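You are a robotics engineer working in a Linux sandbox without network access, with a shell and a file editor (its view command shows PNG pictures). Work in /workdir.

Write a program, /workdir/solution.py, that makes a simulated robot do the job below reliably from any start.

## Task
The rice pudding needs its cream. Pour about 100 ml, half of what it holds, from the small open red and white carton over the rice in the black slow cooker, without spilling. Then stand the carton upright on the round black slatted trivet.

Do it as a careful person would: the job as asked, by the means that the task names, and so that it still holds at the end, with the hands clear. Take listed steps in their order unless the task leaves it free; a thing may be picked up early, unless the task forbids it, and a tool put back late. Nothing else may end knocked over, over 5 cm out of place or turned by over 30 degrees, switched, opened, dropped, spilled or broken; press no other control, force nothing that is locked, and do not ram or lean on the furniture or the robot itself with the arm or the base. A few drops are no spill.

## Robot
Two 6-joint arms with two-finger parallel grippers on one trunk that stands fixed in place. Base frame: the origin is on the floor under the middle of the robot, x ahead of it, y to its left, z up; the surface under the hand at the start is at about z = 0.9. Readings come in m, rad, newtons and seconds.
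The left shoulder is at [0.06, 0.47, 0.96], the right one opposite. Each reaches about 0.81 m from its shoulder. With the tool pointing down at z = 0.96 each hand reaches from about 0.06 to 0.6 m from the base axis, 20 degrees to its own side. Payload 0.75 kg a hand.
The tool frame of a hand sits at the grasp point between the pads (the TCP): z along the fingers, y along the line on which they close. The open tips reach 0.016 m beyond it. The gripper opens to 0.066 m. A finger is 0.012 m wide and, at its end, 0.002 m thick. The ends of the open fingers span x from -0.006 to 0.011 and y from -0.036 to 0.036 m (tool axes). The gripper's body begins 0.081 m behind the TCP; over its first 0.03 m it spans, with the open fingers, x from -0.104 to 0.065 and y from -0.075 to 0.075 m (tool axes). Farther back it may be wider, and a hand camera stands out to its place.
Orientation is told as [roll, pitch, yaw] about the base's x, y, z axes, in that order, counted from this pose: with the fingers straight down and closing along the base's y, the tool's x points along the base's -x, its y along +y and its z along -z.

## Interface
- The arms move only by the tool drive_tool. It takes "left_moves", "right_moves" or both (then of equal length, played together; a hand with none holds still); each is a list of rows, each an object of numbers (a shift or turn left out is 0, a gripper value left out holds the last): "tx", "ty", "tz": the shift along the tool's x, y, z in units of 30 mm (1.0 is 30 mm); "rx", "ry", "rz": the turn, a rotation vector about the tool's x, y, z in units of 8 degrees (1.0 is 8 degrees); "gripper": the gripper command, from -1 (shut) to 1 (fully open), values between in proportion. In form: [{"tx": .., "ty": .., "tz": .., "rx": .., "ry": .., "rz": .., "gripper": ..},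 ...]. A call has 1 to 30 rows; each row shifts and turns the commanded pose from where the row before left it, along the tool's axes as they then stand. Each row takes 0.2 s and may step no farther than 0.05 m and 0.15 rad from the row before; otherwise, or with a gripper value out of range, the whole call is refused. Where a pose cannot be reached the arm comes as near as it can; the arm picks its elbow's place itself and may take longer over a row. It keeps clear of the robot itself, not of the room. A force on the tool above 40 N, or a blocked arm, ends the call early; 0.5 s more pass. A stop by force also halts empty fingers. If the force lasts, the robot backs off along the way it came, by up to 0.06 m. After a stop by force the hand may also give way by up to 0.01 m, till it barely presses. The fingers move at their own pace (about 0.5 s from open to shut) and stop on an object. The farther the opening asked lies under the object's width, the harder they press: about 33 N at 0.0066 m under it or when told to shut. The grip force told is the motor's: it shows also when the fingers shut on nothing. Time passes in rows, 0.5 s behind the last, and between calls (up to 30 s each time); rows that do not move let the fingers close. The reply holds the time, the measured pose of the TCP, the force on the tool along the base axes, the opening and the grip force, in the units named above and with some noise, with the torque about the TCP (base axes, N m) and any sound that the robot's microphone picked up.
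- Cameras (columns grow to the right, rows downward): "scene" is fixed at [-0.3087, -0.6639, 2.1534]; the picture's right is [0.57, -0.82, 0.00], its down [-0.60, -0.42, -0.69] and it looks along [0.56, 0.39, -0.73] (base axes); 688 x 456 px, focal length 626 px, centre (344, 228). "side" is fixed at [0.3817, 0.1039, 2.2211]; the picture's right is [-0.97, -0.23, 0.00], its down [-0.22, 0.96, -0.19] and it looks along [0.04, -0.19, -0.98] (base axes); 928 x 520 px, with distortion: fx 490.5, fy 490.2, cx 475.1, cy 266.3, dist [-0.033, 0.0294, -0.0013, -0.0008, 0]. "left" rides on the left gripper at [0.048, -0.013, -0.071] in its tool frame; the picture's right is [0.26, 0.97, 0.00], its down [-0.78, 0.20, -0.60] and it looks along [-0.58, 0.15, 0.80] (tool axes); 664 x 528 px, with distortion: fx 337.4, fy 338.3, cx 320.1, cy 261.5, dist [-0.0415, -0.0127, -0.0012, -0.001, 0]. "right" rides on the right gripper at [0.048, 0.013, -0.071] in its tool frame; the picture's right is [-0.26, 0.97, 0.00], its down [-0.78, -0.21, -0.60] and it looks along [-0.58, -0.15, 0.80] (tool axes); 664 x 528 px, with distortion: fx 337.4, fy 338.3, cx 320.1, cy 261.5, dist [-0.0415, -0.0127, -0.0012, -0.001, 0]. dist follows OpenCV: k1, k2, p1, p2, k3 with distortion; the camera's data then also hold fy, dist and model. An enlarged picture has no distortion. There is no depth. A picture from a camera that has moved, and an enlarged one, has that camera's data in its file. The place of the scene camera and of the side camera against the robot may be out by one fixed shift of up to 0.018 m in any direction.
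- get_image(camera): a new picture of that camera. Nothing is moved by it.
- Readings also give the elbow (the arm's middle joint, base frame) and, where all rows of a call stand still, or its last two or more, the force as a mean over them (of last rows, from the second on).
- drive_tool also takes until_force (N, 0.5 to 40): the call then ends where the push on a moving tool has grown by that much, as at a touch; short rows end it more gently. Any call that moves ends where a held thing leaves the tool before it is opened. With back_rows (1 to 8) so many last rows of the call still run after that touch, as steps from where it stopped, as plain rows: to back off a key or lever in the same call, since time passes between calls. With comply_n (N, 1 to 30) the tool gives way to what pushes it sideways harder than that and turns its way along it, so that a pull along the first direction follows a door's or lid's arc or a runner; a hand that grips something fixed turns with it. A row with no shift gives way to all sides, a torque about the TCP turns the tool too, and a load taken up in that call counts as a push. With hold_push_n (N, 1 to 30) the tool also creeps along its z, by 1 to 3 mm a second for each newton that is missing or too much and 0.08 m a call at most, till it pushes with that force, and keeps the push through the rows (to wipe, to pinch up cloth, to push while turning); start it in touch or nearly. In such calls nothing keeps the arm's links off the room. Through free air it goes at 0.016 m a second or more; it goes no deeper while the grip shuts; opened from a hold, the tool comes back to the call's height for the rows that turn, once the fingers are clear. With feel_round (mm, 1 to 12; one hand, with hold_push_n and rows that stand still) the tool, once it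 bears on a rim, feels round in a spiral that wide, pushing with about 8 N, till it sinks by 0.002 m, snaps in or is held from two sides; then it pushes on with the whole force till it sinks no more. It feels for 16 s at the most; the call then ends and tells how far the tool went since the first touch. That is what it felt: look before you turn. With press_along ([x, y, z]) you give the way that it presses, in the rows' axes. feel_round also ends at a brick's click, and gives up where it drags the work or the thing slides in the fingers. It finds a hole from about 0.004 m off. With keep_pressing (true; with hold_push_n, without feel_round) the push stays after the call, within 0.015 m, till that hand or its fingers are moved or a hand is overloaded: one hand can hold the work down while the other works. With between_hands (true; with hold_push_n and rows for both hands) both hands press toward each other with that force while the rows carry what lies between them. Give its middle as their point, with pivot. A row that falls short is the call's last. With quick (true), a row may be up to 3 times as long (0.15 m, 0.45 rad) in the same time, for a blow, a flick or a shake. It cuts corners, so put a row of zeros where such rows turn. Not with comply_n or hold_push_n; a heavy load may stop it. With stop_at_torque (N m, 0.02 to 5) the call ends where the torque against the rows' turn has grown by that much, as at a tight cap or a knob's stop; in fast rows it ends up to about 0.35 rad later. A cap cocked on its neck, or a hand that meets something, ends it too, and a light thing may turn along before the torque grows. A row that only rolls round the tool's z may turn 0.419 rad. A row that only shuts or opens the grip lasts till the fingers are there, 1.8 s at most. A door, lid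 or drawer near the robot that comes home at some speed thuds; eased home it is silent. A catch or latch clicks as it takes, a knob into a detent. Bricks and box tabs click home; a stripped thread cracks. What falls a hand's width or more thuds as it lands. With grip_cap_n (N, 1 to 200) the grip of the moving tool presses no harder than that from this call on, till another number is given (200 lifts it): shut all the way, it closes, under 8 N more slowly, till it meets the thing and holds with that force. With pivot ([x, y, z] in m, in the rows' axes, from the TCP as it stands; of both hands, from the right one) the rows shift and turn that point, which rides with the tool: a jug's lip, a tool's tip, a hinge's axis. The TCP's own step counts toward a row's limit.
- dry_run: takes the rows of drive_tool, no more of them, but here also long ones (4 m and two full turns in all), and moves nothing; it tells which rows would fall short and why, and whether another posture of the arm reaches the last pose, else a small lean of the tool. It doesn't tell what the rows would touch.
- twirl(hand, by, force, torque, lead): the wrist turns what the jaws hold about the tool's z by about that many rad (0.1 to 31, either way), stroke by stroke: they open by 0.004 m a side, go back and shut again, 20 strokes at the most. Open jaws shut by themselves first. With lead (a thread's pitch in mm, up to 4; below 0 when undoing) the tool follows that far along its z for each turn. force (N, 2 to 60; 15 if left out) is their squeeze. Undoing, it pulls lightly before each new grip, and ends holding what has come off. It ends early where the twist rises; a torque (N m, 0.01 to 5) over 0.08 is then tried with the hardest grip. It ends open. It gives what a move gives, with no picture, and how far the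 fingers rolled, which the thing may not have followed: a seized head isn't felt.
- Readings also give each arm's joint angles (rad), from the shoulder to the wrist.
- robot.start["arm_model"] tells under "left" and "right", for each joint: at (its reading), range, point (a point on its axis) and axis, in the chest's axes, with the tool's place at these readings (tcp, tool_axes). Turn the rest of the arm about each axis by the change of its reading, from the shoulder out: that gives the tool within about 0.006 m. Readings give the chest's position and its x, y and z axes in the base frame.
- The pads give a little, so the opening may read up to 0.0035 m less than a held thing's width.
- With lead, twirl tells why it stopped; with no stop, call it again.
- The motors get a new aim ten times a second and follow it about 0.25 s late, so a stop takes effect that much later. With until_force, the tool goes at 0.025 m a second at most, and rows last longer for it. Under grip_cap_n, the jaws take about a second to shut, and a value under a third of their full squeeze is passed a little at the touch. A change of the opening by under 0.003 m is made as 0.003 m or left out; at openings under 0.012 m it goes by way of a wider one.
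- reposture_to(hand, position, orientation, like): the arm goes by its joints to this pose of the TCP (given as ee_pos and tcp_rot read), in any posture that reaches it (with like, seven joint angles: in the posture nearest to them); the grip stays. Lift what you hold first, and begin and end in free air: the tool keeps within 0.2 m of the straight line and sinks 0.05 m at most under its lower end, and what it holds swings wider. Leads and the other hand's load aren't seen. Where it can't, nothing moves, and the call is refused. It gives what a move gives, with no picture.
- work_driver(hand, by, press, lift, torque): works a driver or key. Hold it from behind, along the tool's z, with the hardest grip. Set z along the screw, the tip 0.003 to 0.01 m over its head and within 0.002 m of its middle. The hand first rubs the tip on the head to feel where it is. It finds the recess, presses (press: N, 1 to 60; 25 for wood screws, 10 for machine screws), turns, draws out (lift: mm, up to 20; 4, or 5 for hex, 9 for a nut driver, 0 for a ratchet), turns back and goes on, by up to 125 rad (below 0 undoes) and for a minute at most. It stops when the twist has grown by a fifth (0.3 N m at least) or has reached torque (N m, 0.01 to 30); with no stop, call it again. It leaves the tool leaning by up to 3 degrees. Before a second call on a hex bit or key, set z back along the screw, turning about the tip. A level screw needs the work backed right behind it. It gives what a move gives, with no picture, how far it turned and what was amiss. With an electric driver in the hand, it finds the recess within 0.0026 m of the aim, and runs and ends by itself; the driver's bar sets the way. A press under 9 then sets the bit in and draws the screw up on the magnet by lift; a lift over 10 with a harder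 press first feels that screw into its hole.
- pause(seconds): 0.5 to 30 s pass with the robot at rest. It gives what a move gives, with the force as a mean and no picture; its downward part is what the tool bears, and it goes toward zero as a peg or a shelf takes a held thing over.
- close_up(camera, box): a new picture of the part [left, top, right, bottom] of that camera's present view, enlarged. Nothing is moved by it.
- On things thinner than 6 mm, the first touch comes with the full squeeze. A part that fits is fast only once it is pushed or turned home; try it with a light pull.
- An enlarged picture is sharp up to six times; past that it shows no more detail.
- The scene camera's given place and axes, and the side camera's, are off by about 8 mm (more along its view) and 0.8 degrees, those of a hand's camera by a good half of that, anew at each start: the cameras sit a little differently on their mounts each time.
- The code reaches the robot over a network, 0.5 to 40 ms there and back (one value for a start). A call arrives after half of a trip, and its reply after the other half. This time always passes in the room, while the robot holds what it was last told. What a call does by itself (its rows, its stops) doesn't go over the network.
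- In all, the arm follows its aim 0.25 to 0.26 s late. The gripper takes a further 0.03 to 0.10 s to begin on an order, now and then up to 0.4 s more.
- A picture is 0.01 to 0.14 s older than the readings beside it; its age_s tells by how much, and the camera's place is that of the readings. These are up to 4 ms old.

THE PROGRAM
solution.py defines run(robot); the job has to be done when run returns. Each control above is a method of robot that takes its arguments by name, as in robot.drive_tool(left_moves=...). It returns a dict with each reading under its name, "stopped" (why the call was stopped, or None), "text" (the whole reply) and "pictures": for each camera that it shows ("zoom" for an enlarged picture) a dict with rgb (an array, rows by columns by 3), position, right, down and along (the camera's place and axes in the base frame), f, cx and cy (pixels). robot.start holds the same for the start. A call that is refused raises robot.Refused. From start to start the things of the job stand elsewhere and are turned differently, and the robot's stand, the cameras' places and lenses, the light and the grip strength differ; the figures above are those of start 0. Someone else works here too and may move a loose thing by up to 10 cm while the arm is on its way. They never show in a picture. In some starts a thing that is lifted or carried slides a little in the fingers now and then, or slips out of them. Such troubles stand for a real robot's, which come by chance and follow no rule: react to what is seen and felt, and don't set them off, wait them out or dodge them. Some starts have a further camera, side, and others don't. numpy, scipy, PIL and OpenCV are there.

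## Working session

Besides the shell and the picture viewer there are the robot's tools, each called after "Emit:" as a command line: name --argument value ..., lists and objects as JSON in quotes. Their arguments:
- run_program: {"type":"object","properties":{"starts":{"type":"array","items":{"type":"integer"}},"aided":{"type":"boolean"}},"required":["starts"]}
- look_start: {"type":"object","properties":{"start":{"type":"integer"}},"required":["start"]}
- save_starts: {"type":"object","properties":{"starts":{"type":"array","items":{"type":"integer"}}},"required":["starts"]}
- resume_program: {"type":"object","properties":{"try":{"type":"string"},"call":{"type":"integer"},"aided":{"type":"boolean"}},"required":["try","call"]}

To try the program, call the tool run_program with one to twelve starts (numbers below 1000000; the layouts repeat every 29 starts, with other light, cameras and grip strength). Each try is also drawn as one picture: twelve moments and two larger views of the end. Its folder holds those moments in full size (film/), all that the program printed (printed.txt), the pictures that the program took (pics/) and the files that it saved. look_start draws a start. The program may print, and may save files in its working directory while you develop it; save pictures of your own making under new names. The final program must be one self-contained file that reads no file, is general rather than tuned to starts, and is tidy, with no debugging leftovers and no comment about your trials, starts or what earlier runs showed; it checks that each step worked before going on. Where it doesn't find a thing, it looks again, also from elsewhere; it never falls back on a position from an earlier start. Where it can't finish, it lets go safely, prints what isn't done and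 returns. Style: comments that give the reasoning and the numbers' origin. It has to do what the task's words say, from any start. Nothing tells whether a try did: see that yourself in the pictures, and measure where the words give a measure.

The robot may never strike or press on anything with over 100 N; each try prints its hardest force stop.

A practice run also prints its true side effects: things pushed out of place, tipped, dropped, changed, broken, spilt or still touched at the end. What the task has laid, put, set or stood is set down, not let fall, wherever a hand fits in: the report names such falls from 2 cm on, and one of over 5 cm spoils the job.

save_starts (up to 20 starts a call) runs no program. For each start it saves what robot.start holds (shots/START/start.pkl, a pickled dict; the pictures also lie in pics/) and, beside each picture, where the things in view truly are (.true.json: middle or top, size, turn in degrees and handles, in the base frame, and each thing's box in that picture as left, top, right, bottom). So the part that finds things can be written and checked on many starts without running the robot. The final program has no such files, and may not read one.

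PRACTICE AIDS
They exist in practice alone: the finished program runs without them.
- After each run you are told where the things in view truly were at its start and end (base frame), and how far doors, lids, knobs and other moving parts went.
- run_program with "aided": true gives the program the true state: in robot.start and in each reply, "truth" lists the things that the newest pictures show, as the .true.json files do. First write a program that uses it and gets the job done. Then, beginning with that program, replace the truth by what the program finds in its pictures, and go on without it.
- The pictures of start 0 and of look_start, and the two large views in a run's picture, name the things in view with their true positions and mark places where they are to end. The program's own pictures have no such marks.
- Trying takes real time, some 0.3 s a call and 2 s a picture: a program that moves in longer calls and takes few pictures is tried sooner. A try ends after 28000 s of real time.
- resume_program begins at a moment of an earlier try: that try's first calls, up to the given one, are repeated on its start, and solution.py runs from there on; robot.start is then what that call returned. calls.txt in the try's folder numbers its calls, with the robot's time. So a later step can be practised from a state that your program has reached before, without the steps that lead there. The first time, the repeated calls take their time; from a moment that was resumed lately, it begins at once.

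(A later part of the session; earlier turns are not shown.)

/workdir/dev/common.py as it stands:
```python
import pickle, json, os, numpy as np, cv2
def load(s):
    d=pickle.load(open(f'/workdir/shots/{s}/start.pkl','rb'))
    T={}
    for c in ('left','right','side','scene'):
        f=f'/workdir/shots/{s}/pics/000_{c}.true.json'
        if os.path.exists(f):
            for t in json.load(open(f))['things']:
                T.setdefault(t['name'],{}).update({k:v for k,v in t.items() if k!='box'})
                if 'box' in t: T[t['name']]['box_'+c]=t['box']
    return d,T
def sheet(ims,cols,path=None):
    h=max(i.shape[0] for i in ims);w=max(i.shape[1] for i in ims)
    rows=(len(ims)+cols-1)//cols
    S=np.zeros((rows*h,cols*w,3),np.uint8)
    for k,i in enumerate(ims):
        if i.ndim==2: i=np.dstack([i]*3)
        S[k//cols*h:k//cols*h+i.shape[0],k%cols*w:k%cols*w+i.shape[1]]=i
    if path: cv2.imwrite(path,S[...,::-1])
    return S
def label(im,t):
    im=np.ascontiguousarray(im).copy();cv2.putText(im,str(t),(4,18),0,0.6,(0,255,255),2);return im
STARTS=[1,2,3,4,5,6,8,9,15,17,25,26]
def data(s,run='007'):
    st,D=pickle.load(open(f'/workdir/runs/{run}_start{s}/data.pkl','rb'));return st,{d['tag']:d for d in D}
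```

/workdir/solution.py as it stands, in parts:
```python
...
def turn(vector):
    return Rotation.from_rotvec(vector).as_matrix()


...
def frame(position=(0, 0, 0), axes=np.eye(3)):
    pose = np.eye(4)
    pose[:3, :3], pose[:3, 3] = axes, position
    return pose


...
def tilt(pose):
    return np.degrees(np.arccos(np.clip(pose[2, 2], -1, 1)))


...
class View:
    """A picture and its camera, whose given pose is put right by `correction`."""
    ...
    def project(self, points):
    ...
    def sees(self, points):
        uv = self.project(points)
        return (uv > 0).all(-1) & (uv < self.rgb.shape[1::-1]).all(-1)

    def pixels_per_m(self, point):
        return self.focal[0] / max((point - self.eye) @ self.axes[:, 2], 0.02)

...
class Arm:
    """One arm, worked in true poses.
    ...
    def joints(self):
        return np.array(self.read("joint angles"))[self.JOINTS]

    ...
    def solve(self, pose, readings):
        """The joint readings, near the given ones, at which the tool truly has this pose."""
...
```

View /workdir/runs/008_start6/film.png

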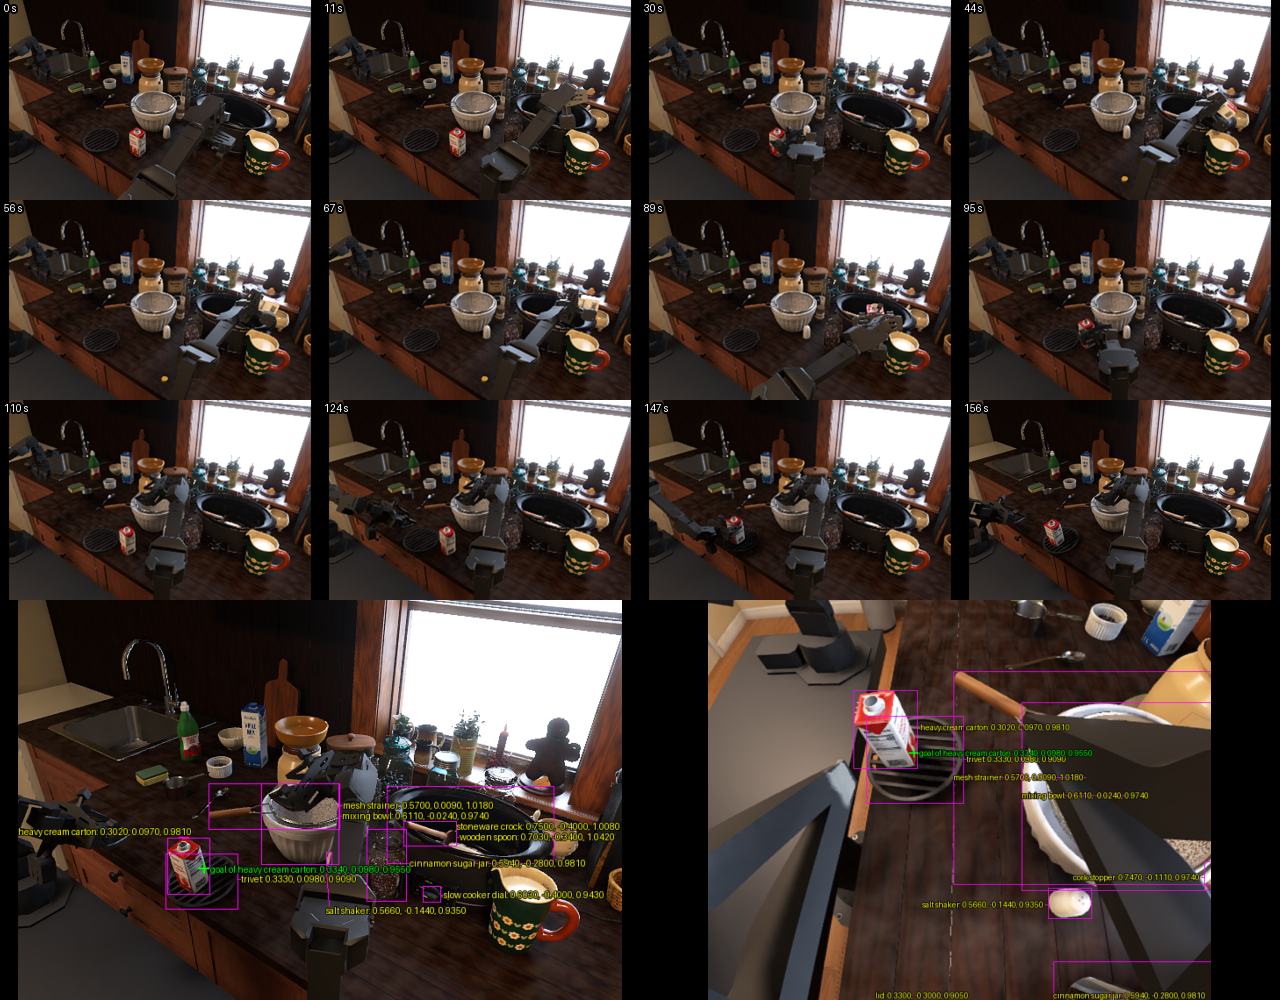

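```bash
cd /workdir/dev
cat >> common.py <<'E'
def calls(run,s):
    st,L=pickle.load(open(f'/workdir/runs/{run}_start{s}/data.pkl','rb'));return st,{l[1]:l for l in L if l[0]=='call'},{l[1]:l for l in L if l[0]=='hold'}
def pic(C,n):
    p=C[n][4]['pictures'];return p[C[n][3]['camera']] if C[n][3].get('camera') in p else list(p.values())[0]
E
python3 - <<'E'
from common import *
st,C,H=calls('008',6)
print([t for t in C[101][4]['truth'] if 'carton' in t['name'] or 'trivet' in t['name']])
ims=[pic(C,n)['rgb'] for n in (73,91,100,101)]
ims[3]=cv2.resize(ims[3][70:240,130:330],None,fx=3,fy=3,interpolation=cv2.INTER_CUBIC)
ims[0]=cv2.resize(ims[0][70:240,130:330],None,fx=3,fy=3,interpolation=cv2.INTER_CUBIC)
sheet([(255*(i/255)**.6).astype(np.uint8) for i in ims],2,'a.png')
for s in (1,9):
    st,C,H=calls('008',s);print([t for t in C[101][4]['truth'] if 'carton' in t['name'] or 'trivet' in t['name']])
E
tail -12 ../runs/008_start1/log.txt | cut -c1-190;  tail -3 ../runs/008_start9/log.txt | cut -c1-190
```

```text
[{'name': 'heavy cream carton', 'centre': [0.302, 0.097, 0.981], 'size': [0.057, 0.057, 0.133], 'yaw': -89.0, 'tilt': 8, 'foot_top_z': [0.911, 1.052]}, {'name': 'trivet', 'centre': [0.333, 0.098, 0.909], 'size': [0.18, 0.18, 0.018], 'yaw': 170.0, 'tilt': 8, 'foot_top_z': [0.884, 0.935]}]
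[{'name': 'heavy cream carton', 'centre': [0.341, 0.274, 0.984], 'size': [0.057, 0.057, 0.133], 'yaw': -91.0, 'tilt': 0, 'foot_top_z': [0.918, 1.051]}, {'name': 'trivet', 'centre': [0.357, 0.274, 0.909], 'size': [0.18, 0.18, 0.018], 'yaw': -115.0, 'tilt': 0, 'foot_top_z': [0.9, 0.918]}]
[{'name': 'heavy cream carton', 'centre': [0.322, 0.256, 0.984], 'size': [0.057, 0.057, 0.133], 'yaw': -90.0, 'tilt': 0, 'foot_top_z': [0.918, 1.051]}, {'name': 'trivet', 'centre': [0.341, 0.255, 0.909], 'size': [0.18, 0.18, 0.018], 'yaw': -104.0, 'tilt': 0, 'foot_top_z': [0.9, 0.918]}]
 87 t 138.3 l n 7 goal [0.381 0.008 1.029] err [  2.   1. -30.] [ 2.5  1.3 -0. ] q [ 1.24  0.35  1.6  -1.31  0.89 -1.37] F 10 w 0.0547 16.4
 88    hold q0.53 tcp [ 1.  -0.1 84.5] pitch 22.3 side -2.5 tilt 2.2 foot [0.38  0.01  0.914] ('TRUE', 2, array([ 8., 12., -2.]))
 89 t 139.7 l n 3 goal [0.379 0.009 1.042] err [  3.   1. -31.] [2.8 1.2 0. ] q [ 1.24  0.33  1.58 -1.28  0.91 -1.46] F 10 w 0.0547 15.7
 90 t 144.8 l n23 goal [0.34  0.286 1.036] err [ 1. -2. -7.] [0.5 0.5 0. ] q [ 1.09 -0.38  2.45 -1.37  0.97 -1.24] F 14 w 0.0547 16.0
 92    hold q0.51 tcp [ 0.7  0.1 84.2] pitch 21.8 side -2.6 tilt 1.1 foot [0.341 0.284 0.945] ('TRUE', 0, array([ 1., 11., -1.]))
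 93 t 146.2 l n 3 goal [0.341 0.286 1.021] err [-0.  2.  0.] [-0.6  0.3  0.4] q [ 1.09 -0.34  2.49 -1.42  0.97 -1.15] F 5 w 0.0547 16.5
 94    hold q0.53 tcp [ 1.1 -0.1 84. ] pitch 22.1 side -2.6 tilt 0.7 foot [0.341 0.287 0.937] ('TRUE', 1, array([ 1., 12., -2.]))
 95 t 147.5 l n 3 goal [0.34  0.286 1.006] err [ 1. -0. -1.] [-0.1 -0.3 -0.1] q [ 1.09 -0.3   2.51 -1.46  0.96 -1.08] F 6 w 0.0547 16.3
 96 t 149.0 l n 5 goal [0.34  0.286 0.996] err [ 1. -1.  4.] [-0.  -0.4 -0.3] q [ 1.09 -0.28  2.53 -1.49  0.96 -1.02] F 10 w 0.0547 16.1
 98 t 152.9 l n 9 goal [0.284 0.285 1.026] err [-0. -1. -6.] [ 1.5  0.5 -0.5] q [ 1.37 -0.42  2.53 -1.28  1.21 -1.1 ] F 9 w 0.0657 0.0
 99 t 155.0 l n 8 goal [0.181 0.285 1.175] err [-2. -1. -5.] [ 0.7 -0.3 -0.7] q [ 1.77 -0.56  1.95 -0.87  1.83 -1.59] F 13 w 0.0657 0.0
100    sight q0.58 (array([0.339 , 0.2839, 0.9205]), np.float64(-0.8), np.float64(0.3)) off [ 0.6 -0.1  1.1 -3.7 -0.1  0.2] cam [ 5.6 -0.7 -5.7]
 98 t 153.7 l n 9 goal [0.254 0.252 1.027] err [-0. -0. -7.] [ 1.3  0.1 -0.8] q [ 1.53 -0.3   2.46 -1.34  1.31 -0.93] F 9 w 0.0655 0.1
 99 t 155.8 l n 8 goal [0.15  0.255 1.175] err [-0. -0. -4.] [ 0.7 -0.7 -0.5] q [ 1.89 -0.43  1.87 -0.99  1.87 -1.39] F 11 w 0.0655 0.0
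100    sight q0.63 (array([0.3066, 0.2493, 0.9194]), np.float64(-2.2), np.float64(0.2)) off [ 0.6 -1.   0.9  3.5  1.  -5.3] cam [-2.8  2.6  2. ]
```

View /workdir/dev/a.png

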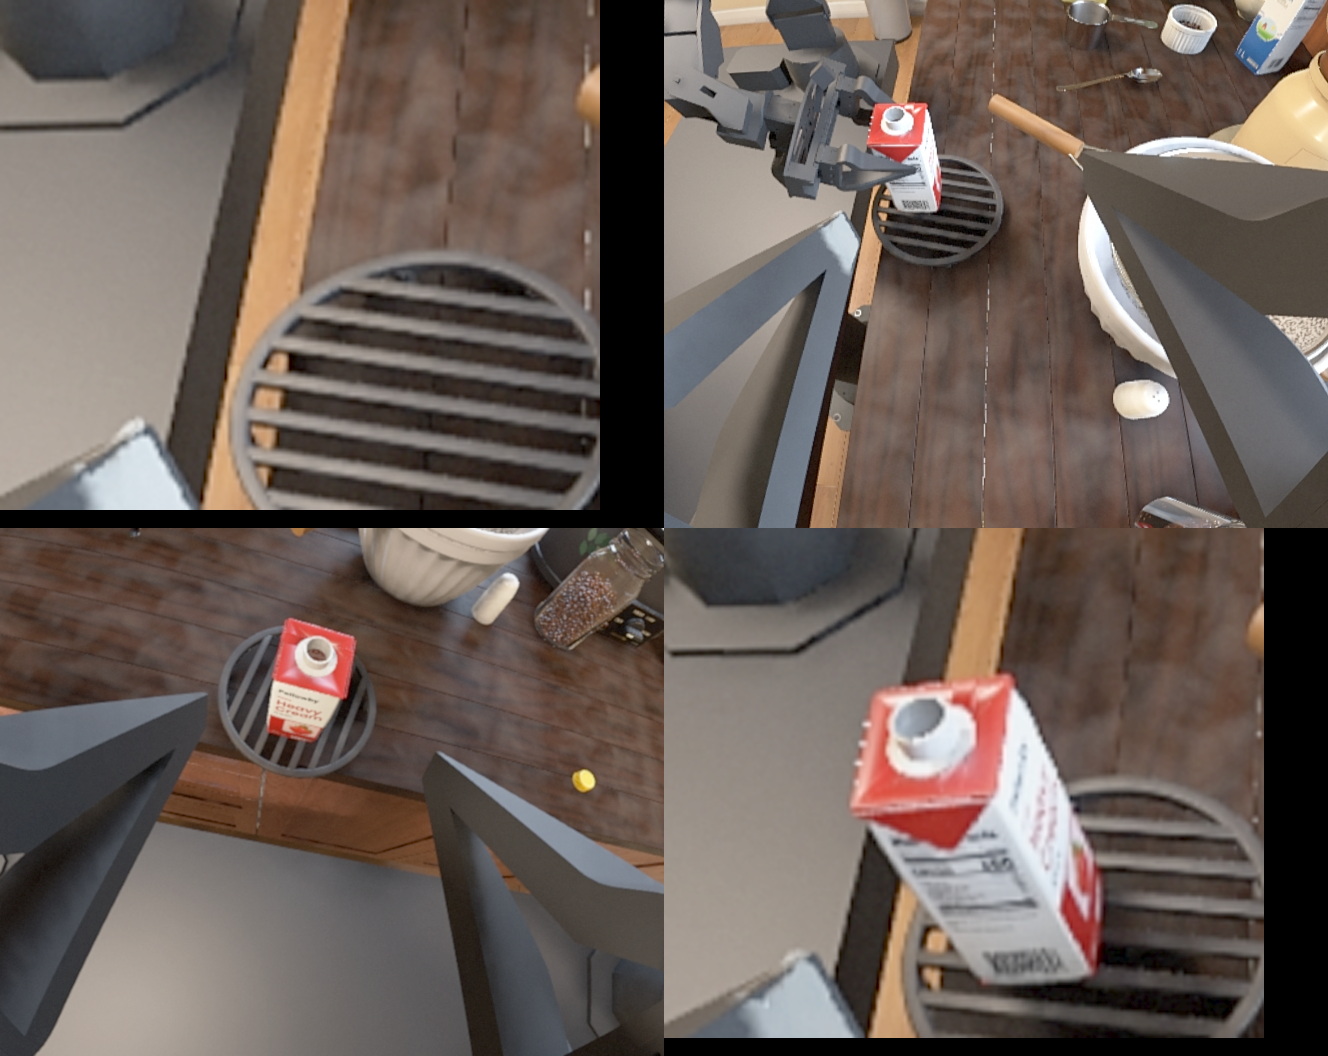

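```bash
cd /workdir/dev
cat > lag.py <<'E'
import sys;sys.path.insert(0,'/workdir')
from common import *
from solution import *
import solution as S
S.Arm.note_fingers=lambda *a:0
class R:pass
def lags(run,s):
    st,C,H=calls(run,s);R.start=st;A={h:Arm(R,h) for h in('left','right')};out=[]
    for a in A.values():a.dirn=np.zeros(6)
    for n,(_,_,name,k,r) in C.items():
        if name!='drive_tool':continue
        for h,a in A.items():
            rows=k.get(h+'_moves')
            if not rows or 'tx' not in rows[0]:continue
            q0=a.goal.copy();ref=a.goal.copy()
            for w in rows:
                a.sent=a.sent@frame(np.array([w['tx'],w['ty'],w['tz']])*.03,turn(np.array([w['rx'],w['ry'],w['rz']])*np.radians(8)))
                q=a.solve(a.sent,a.goal);a.dirn=np.clip(a.dirn+(q-a.goal),-.05,.05);a.goal=q
            a.reading=r;out.append((n,h,r[h+'_grasp_force']>5,a.goal.copy(),a.dirn.copy(),a.goal-a.joints()))
    return out
if __name__=='__main__':
  for s in map(int,sys.argv[2:]):
    o=lags(sys.argv[1],s)
    for h in('right','left'):
      for held in(0,1):
        X=[x for x in o if x[1]==h and x[2]==held];D=np.array([x[4] for x in X]);L=np.array([x[5] for x in X])*1000
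        f=lambda v:'%4.0f±%-2.0f'%(v.mean(),v.std()) if len(v) else '   -   '
        print(s,h[0],held,' | '.join(f(L[D[:,j]>.03,j])+f(L[D[:,j]<-.03,j]) for j in range(6)))
E
python3 lag.py 008 1 6 9
python3 - <<'E'
from common import *
for s in(1,6,9):
    st,C,H=calls('008',s);ims=[]
    for n in (35,37,39,41,43,45,47,49,51,53,55,57):
        ims.append(label(cv2.resize(pic(C,n)['rgb'],None,fx=.6,fy=.6,interpolation=cv2.INTER_AREA),n))
    sheet(ims,4,f'p{s}.png')
E
```

```text
1 r 0   -1±10  -4±3  |    5±4  -22±6  |    5±9  -11±9  |   18±10   5±0  |    5±6   -0±3  |    3±7  -13±8 
1 r 1   -1±1   -2±1  |  -10±5  -17±3  |    6±2   -1±4  |   10±11   2±12 |    1±0    5±7  |   -7±14  -7±11
1 l 0   -6±6   -3±1  |   -2±1  -17±2  |    1±4  -18±3  |    9±1    8±6  |    3±5  -11±3  |   -1±5  -17±1 
1 l 1    -      1±2  |    8±0  -26±0  |    3±2  -13±2  |    9±1    7±7  |   -6±1    2±0  |   -5±6   -8±3 
6 r 0    0±4   -1±2  |    7±2  -20±6  |    6±2   -8±4  |   11±5    2±0  |    5±4   -1±2  |    4±4   -6±3 
6 r 1    1±2    4±1  |   -4±5  -14±8  |    6±3   -3±3  |   11±9  -13±16 |   -1±0   -6±5  |    5±4    3±15
6 l 0   -2±4   -3±0  |   -3±5  -29±7  |    1±5  -15±8  |    8±2    5±5  |    4±3  -11±3  |    0±5  -10±2 
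6 l 1    2±1    1±2  |    -    -38±0  |    9±1   -8±2  |   -1±0    -    |   -5±4    -    |   11±4    4±1 
9 r 0    3±3   -4±3  |    4±4  -26±6  |    6±4  -13±5  |   10±4    5±0  |    9±3   -4±3  |    0±1   -0±4 
9 r 1    1±1   -2±1  |   -8±5  -23±0  |    7±4   -1±4  |   19±12  -1±11 |    2±0    4±6  |   -1±13  -9±10
9 l 0   -7±4   -3±0  |   -2±2  -15±6  |    2±5  -16±2  |    9±0    8±8  |   -1±3   -9±1  |    2±7  -11±5 
9 l 1    -     -1±2  |    8±0  -27±0  |    6±1  -10±1  |    4±1   17±0  |   -4±6    2±0  |    0±4    0±7 
```

View /workdir/dev/p6.png

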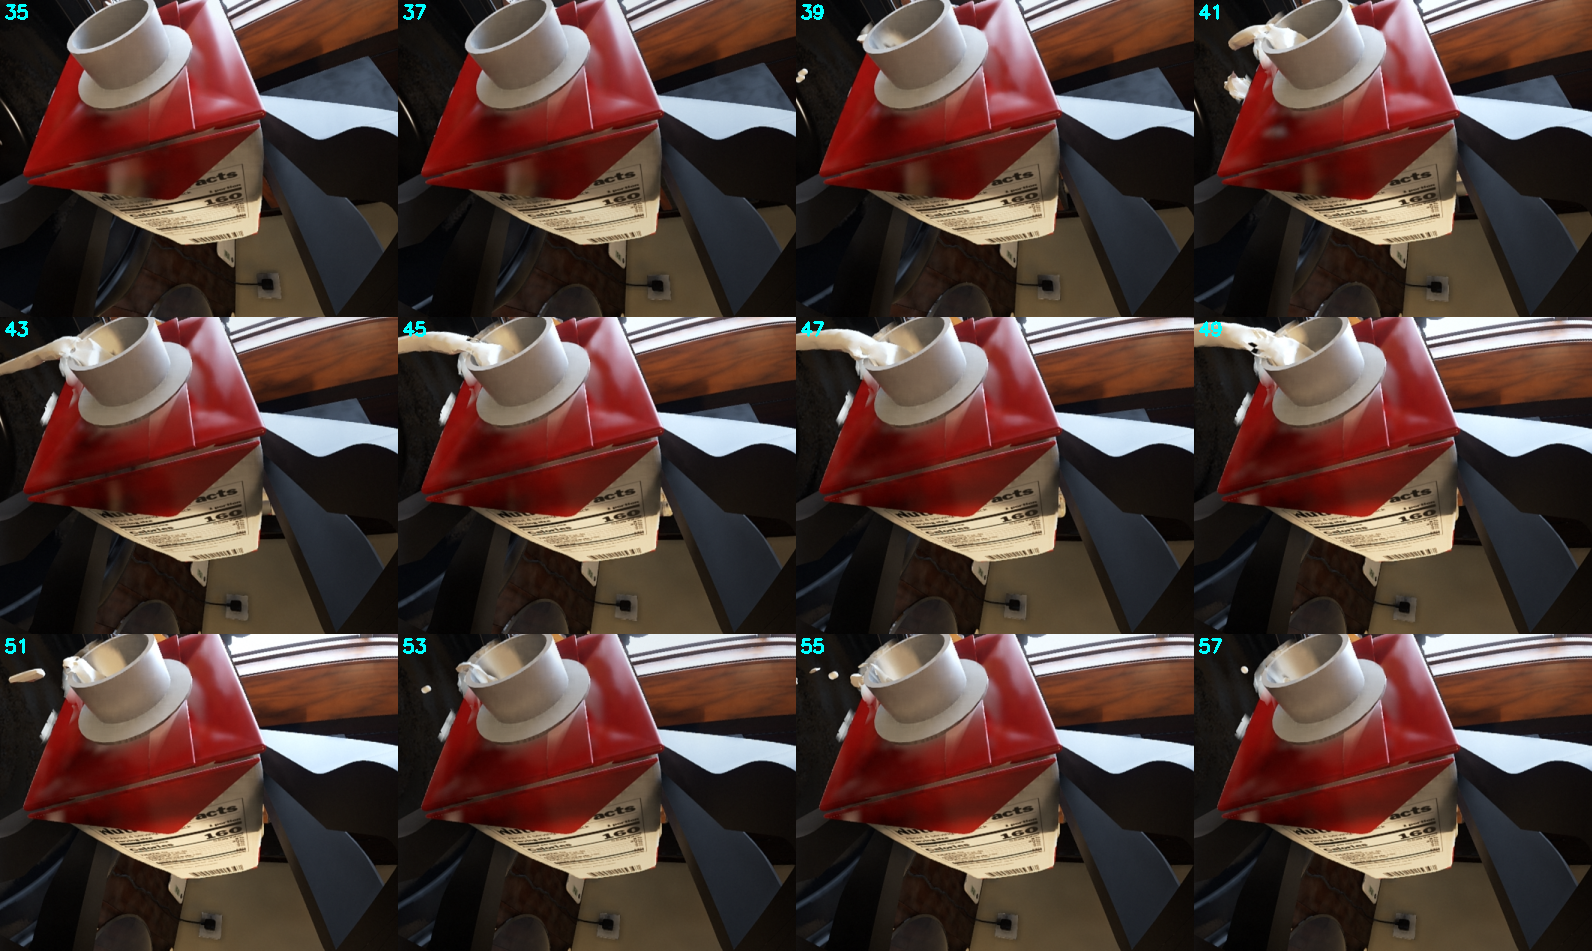

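```bash
cd /workdir/dev; python3 - <<'E'
from common import *
import sys;sys.path.insert(0,'/workdir')
from solution import tilt
ims=[]
for s in(1,6,9):
    st,C,H=calls('008',s)
    for n in (33,35,37,39,41,43,45,49,51,57):
        ims.append(label(pic(C,n)['rgb'][:220,:320],f'{s} {tilt(H[n][4]@H[n][3]):.1f}'))
sheet(ims,5,f'a.png')
E
```

```text
(no output)
```

View /workdir/dev/a.png

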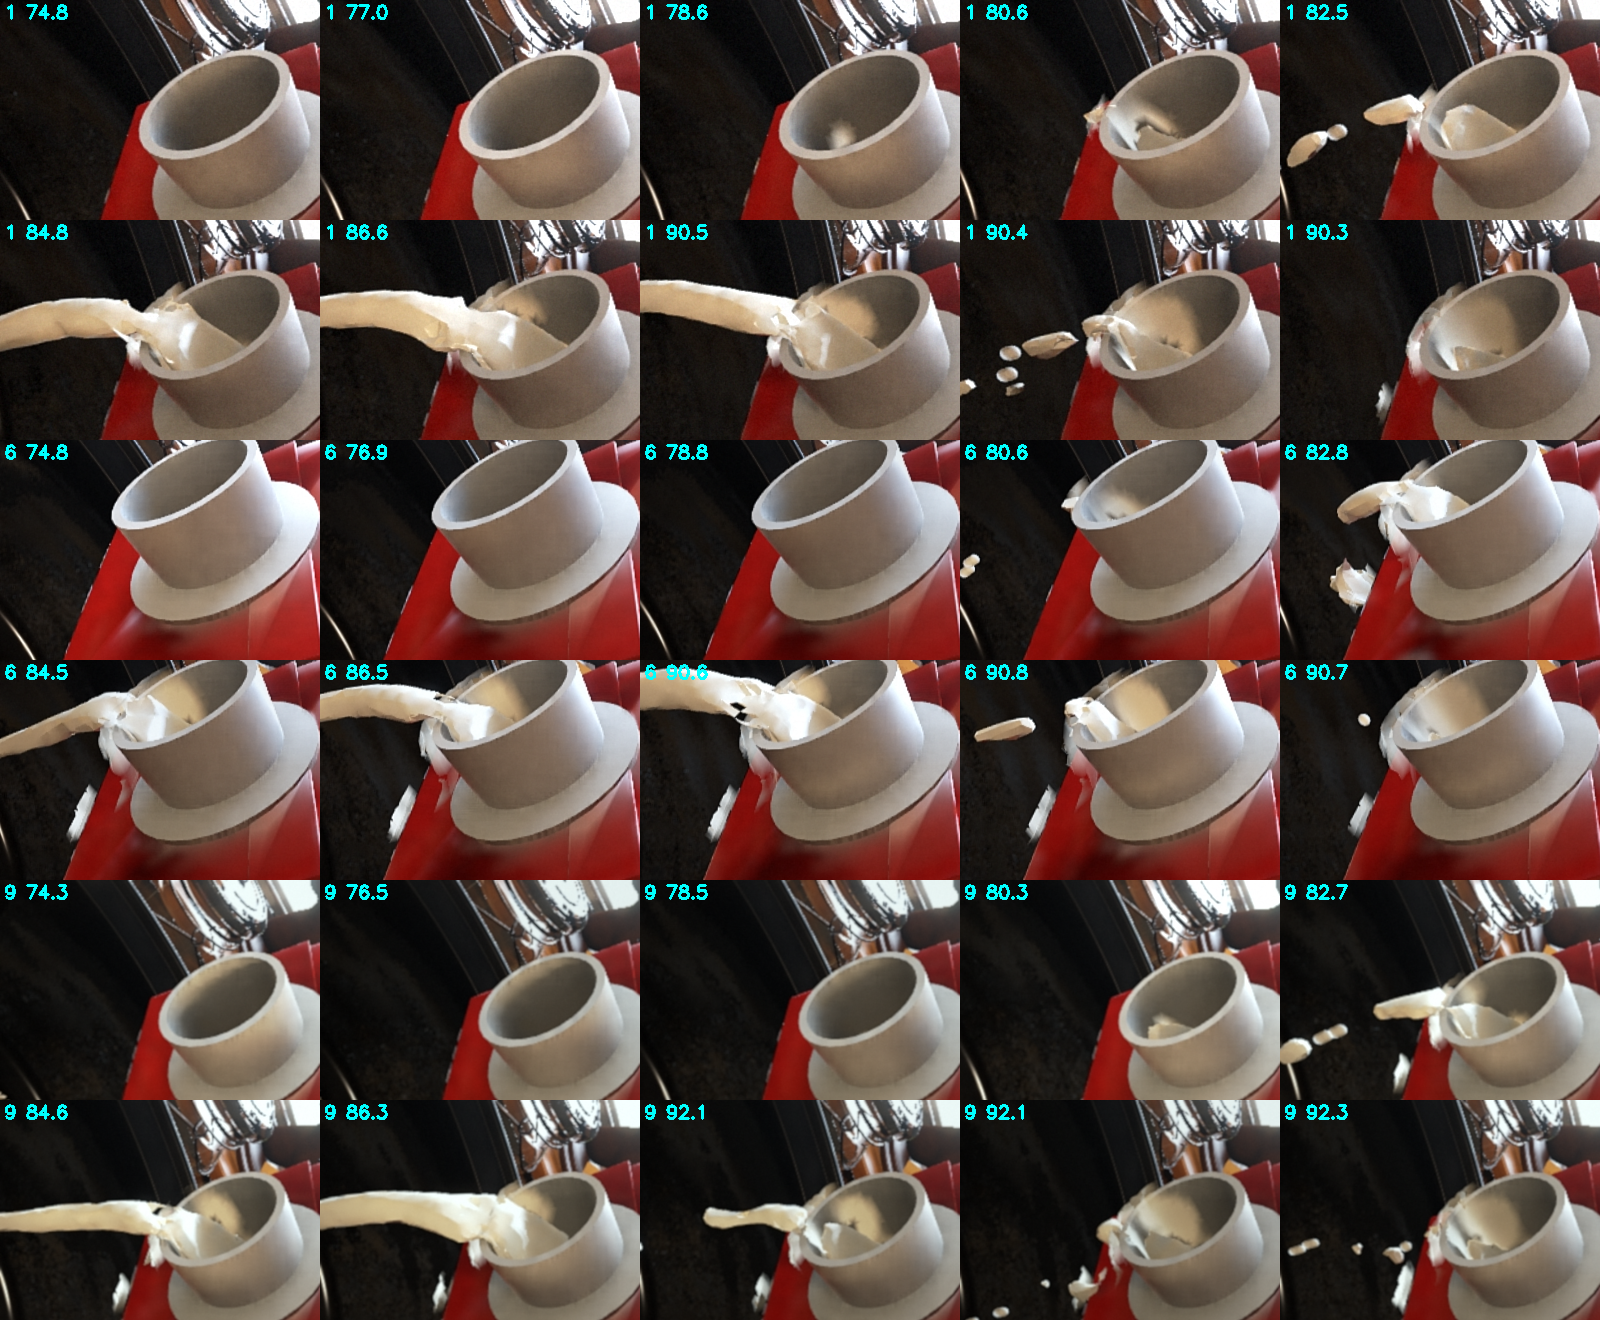

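```bash
cd /workdir/dev
grep -n "^ *4[5-9]\|^ *5[01]" ../runs/008_start9/log.txt | cut -c1-170; python3 - <<'E'
from common import *
ims=[]
for s,ns in((1,(21,23,73)),(9,(4,61,91))):
    st,C,H=calls('008',s)
    for n in ns:
        while C[n][2]!='get_image':n-=1
        ims.append(label(pic(C,n)['rgb'],f'{s} {n}'))
sheet([(255*(i/255)**.7).astype(np.uint8) for i in ims],3,f'a.png')
E
```

```text
43: 45    hold q0.47 tcp [-0.4 -2.  84. ] pitch 22.3 side -0.4 tilt 86.3 foot [ 0.785 -0.488  1.161] ('TRUE', 86, array([  3., -11.,  -5.]))
44: 46 t  61.0 r n 3 goal [ 0.748 -0.415  1.18 ] err [  2.   3. -13.] [ 0.8  1.6 -0.1] q [ 0.11  0.49  1.   -0.33  0.27  1.85] F 10 w 0.0543 16.9
45: 47    hold q0.43 tcp [-2.1 -1.2 83.2] pitch 22.2 side -3.7 tilt 91.9 foot [ 0.786 -0.488  1.171] ('TRUE', 88, array([  3., -10.,  -2.]))
46: 48 t  62.3 r n 3 goal [ 0.748 -0.415  1.18 ] err [  2.   3. -14.] [0.6 1.7 0.2] q [ 0.11  0.49  1.   -0.33  0.27  1.88] F 9 w 0.0543 16.4
47: 49    hold q0.42 tcp [-2.7 -1.  82.8] pitch 22.0 side -5.0 tilt 92.1 foot [ 0.786 -0.487  1.172] ('TRUE', 87, array([  3., -10.,  -2.]))
48: 51    hold q0.41 tcp [-3.  -0.6 82.5] pitch 22.3 side -5.1 tilt 92.1 foot [ 0.786 -0.487  1.172] ('TRUE', 87, array([  3., -10.,  -2.]))
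```

View /workdir/dev/a.png

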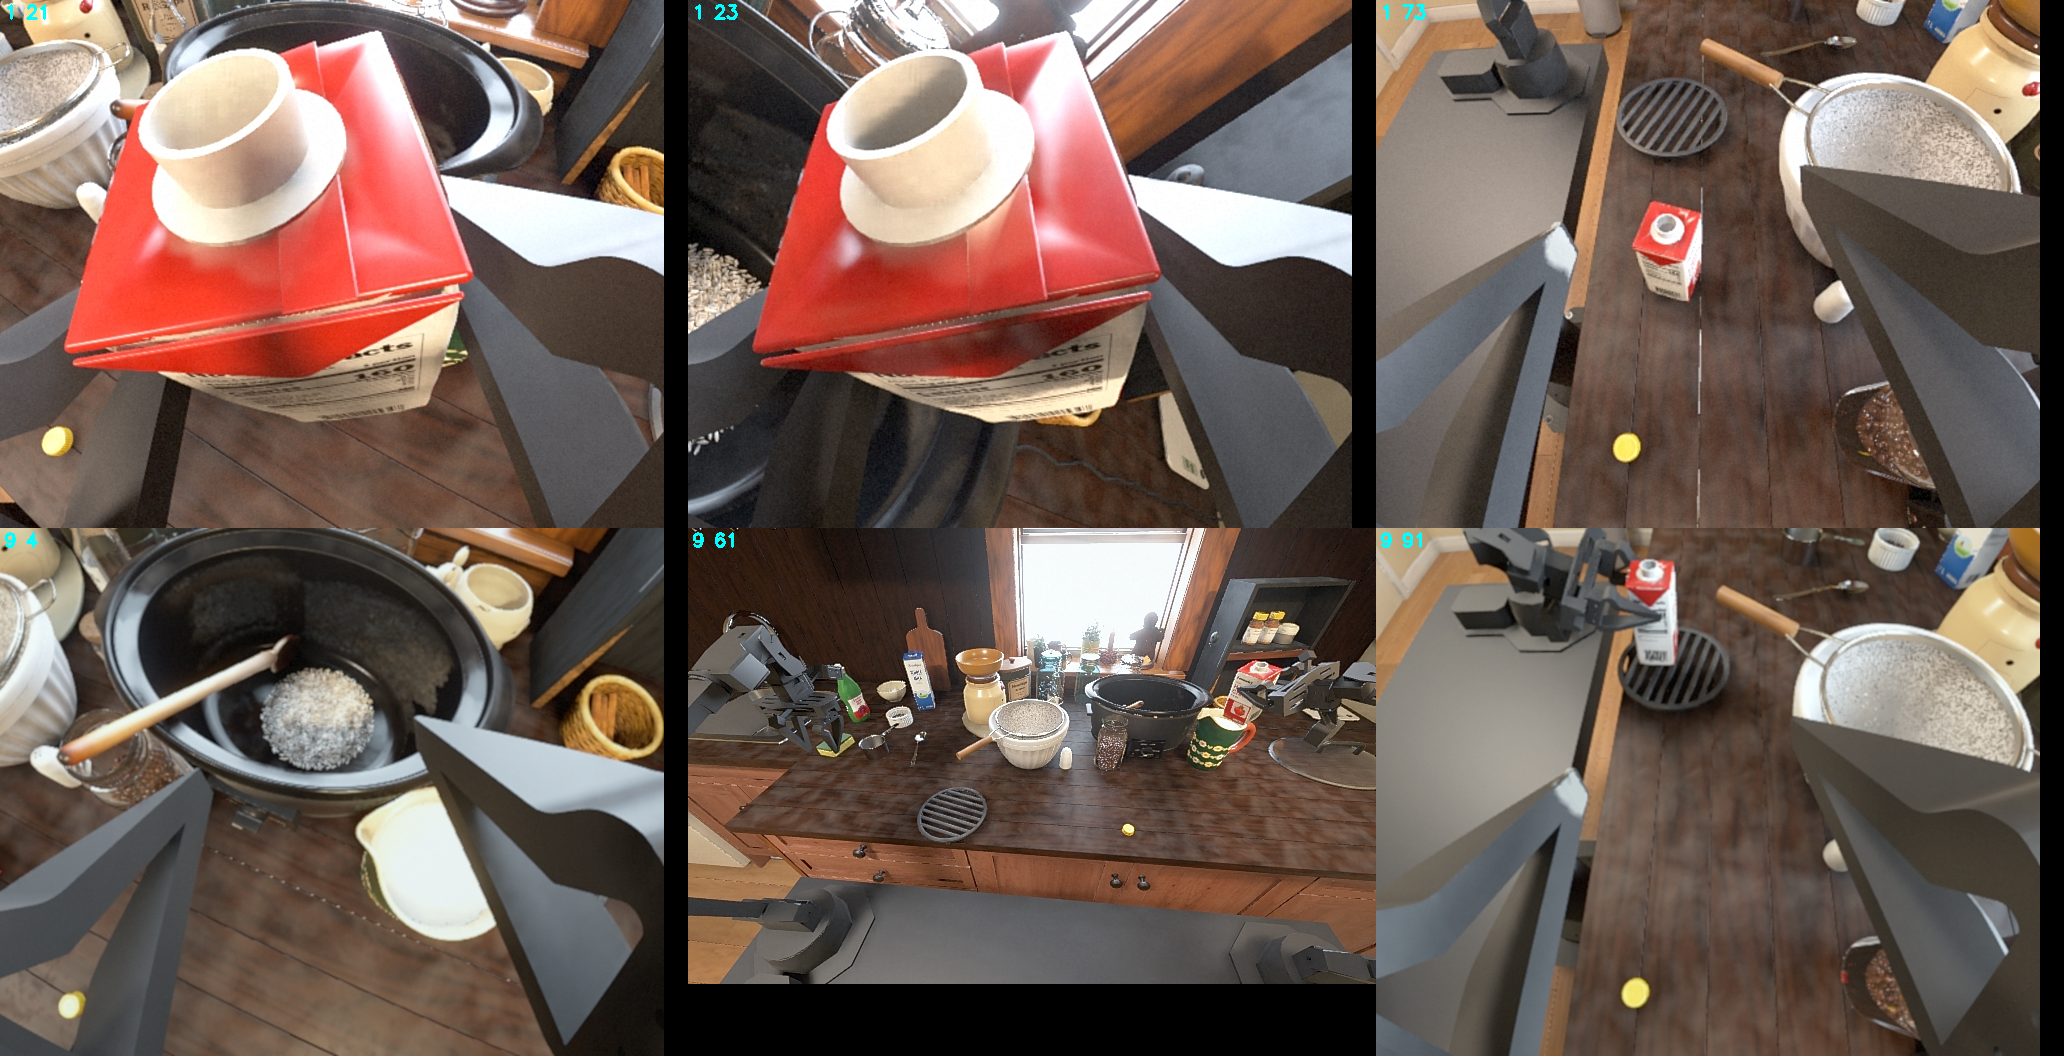

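```bash
cd /workdir/dev
python3 - <<'E'
from common import *
st,C,H=calls('008',6)
T={}
for n,c in C.items():
    for t in c[4].get('truth') or []:T[t['name']]=t
print(T['mesh strainer']);s=T['mesh strainer']
L=max(s['size']);a=np.radians(s['yaw']);e=np.array(s['centre'][:2])-L/2*np.array([np.cos(a),np.sin(a)])+[0,.1];print(e)
for n in range(29):
    st,T=load(n);yc=T['heavy cream carton']['centre'][1];t=np.array(T['trivet']['centre'][:2]);d=e+[0,yc]-t-[.012,0]
    print(n,yc,t,T['trivet']['yaw'],'handle end from goal',(d*1000).round(),'gap',round(np.linalg.norm(np.maximum(np.abs(d)-[.028,.036],0))*1000-11))
E
```

```text
{'name': 'mesh strainer', 'centre': [0.57, 0.009, 1.018], 'size': [0.409, 0.208, 0.085], 'yaw': -38.0, 'tilt': 0, 'foot_top_z': [0.975, 1.061]}
[0.4088518  0.23490277]
0 -0.05 [0.356 0.221] 5.0 handle end from goal [ 41. -36.] gap 2
1 0.0 [0.357 0.274] -115.0 handle end from goal [ 40. -39.] gap 1
2 -0.15 [0.353 0.181] 74.0 handle end from goal [ 44. -96.] gap 51
3 -0.05 [0.363 0.175] 0.0 handle end from goal [34. 10.] gap -5
4 -0.05 [0.382 0.287] -18.0 handle end from goal [  15. -102.] gap 55
5 -0.05 [0.352 0.137] -164.0 handle end from goal [45. 48.] gap 10
6 -0.1 [0.334 0.098] 170.0 handle end from goal [63. 37.] gap 24
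7 -0.1 [0.331 0.192] 84.0 handle end from goal [ 66. -57.] gap 32
8 -0.05 [0.353 0.205] -81.0 handle end from goal [ 44. -20.] gap 5
9 0.0 [0.341 0.255] -104.0 handle end from goal [ 56. -20.] gap 17
10 -0.05 [0.339 0.158] 95.0 handle end from goal [58. 27.] gap 19
11 0.0 [0.358 0.282] 169.0 handle end from goal [ 39. -47.] gap 5
12 -0.15 [0.325 0.168] 0.0 handle end from goal [ 72. -83.] gap 53
13 -0.05 [0.354 0.103] 1.0 handle end from goal [43. 82.] gap 37
14 -0.05 [0.353 0.283] 115.0 handle end from goal [ 44. -98.] gap 53
15 -0.05 [0.348 0.213] 157.0 handle end from goal [ 49. -28.] gap 10
16 -0.05 [0.338 0.202] 168.0 handle end from goal [ 59. -17.] gap 20
17 -0.05 [0.354 0.132] -22.0 handle end from goal [43. 53.] gap 12
18 -0.05 [0.368 0.176] 15.0 handle end from goal [29.  9.] gap -10
19 -0.1 [0.349 0.152] 12.0 handle end from goal [ 48. -17.] gap 9
20 -0.15 [0.343 0.159] 90.0 handle end from goal [ 54. -74.] gap 35
21 -0.05 [0.35  0.245] 71.0 handle end from goal [ 47. -60.] gap 20
22 -0.05 [0.346 0.228] 152.0 handle end from goal [ 51. -43.] gap 13
23 -0.05 [0.338 0.13 ] 179.0 handle end from goal [59. 55.] gap 25
24 -0.05 [0.358 0.212] 161.0 handle end from goal [ 39. -27.] gap 0
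25 -0.05 [0.374 0.107] 9.0 handle end from goal [23. 78.] gap 31
26 -0.1 [0.395 0.228] -86.0 handle end from goal [  2. -93.] gap 46
27 -0.05 [0.356 0.143] 61.0 handle end from goal [41. 42.] gap 3
28 -0.1 [0.371 0.19 ] -172.0 handle end from goal [ 26. -55.] gap 8
```

```bash
cd /workdir/dev
python3 - <<'E'
from common import *
import sys;sys.path.insert(0,'/workdir')
from solution import *
ims=[]
for s in(1,6,9):
    st,C,H=calls('008',s);T=load(s)[1];t=np.array(T['trivet']['centre'])
    for n in (10,12,14,71,77,79,81,100):
        if C[n][2]!='get_image':continue
        p=pic(C,n);v=View(p);u=v.project(t)
        if v.sees(t):
            r=.12*v.pixels_per_m(t);M=np.array([[200/r,0,200-u[0]*200/r],[0,200/r,150-u[1]*200/r]])
            ims.append(label(cv2.warpAffine(p['rgb'],M,(400,300),flags=cv2.INTER_CUBIC),f'{s} {n}'))
sheet([(255*(i/255)**.5).astype(np.uint8) for i in ims],5,f'a.png')
E
```

```text
(no output)
```

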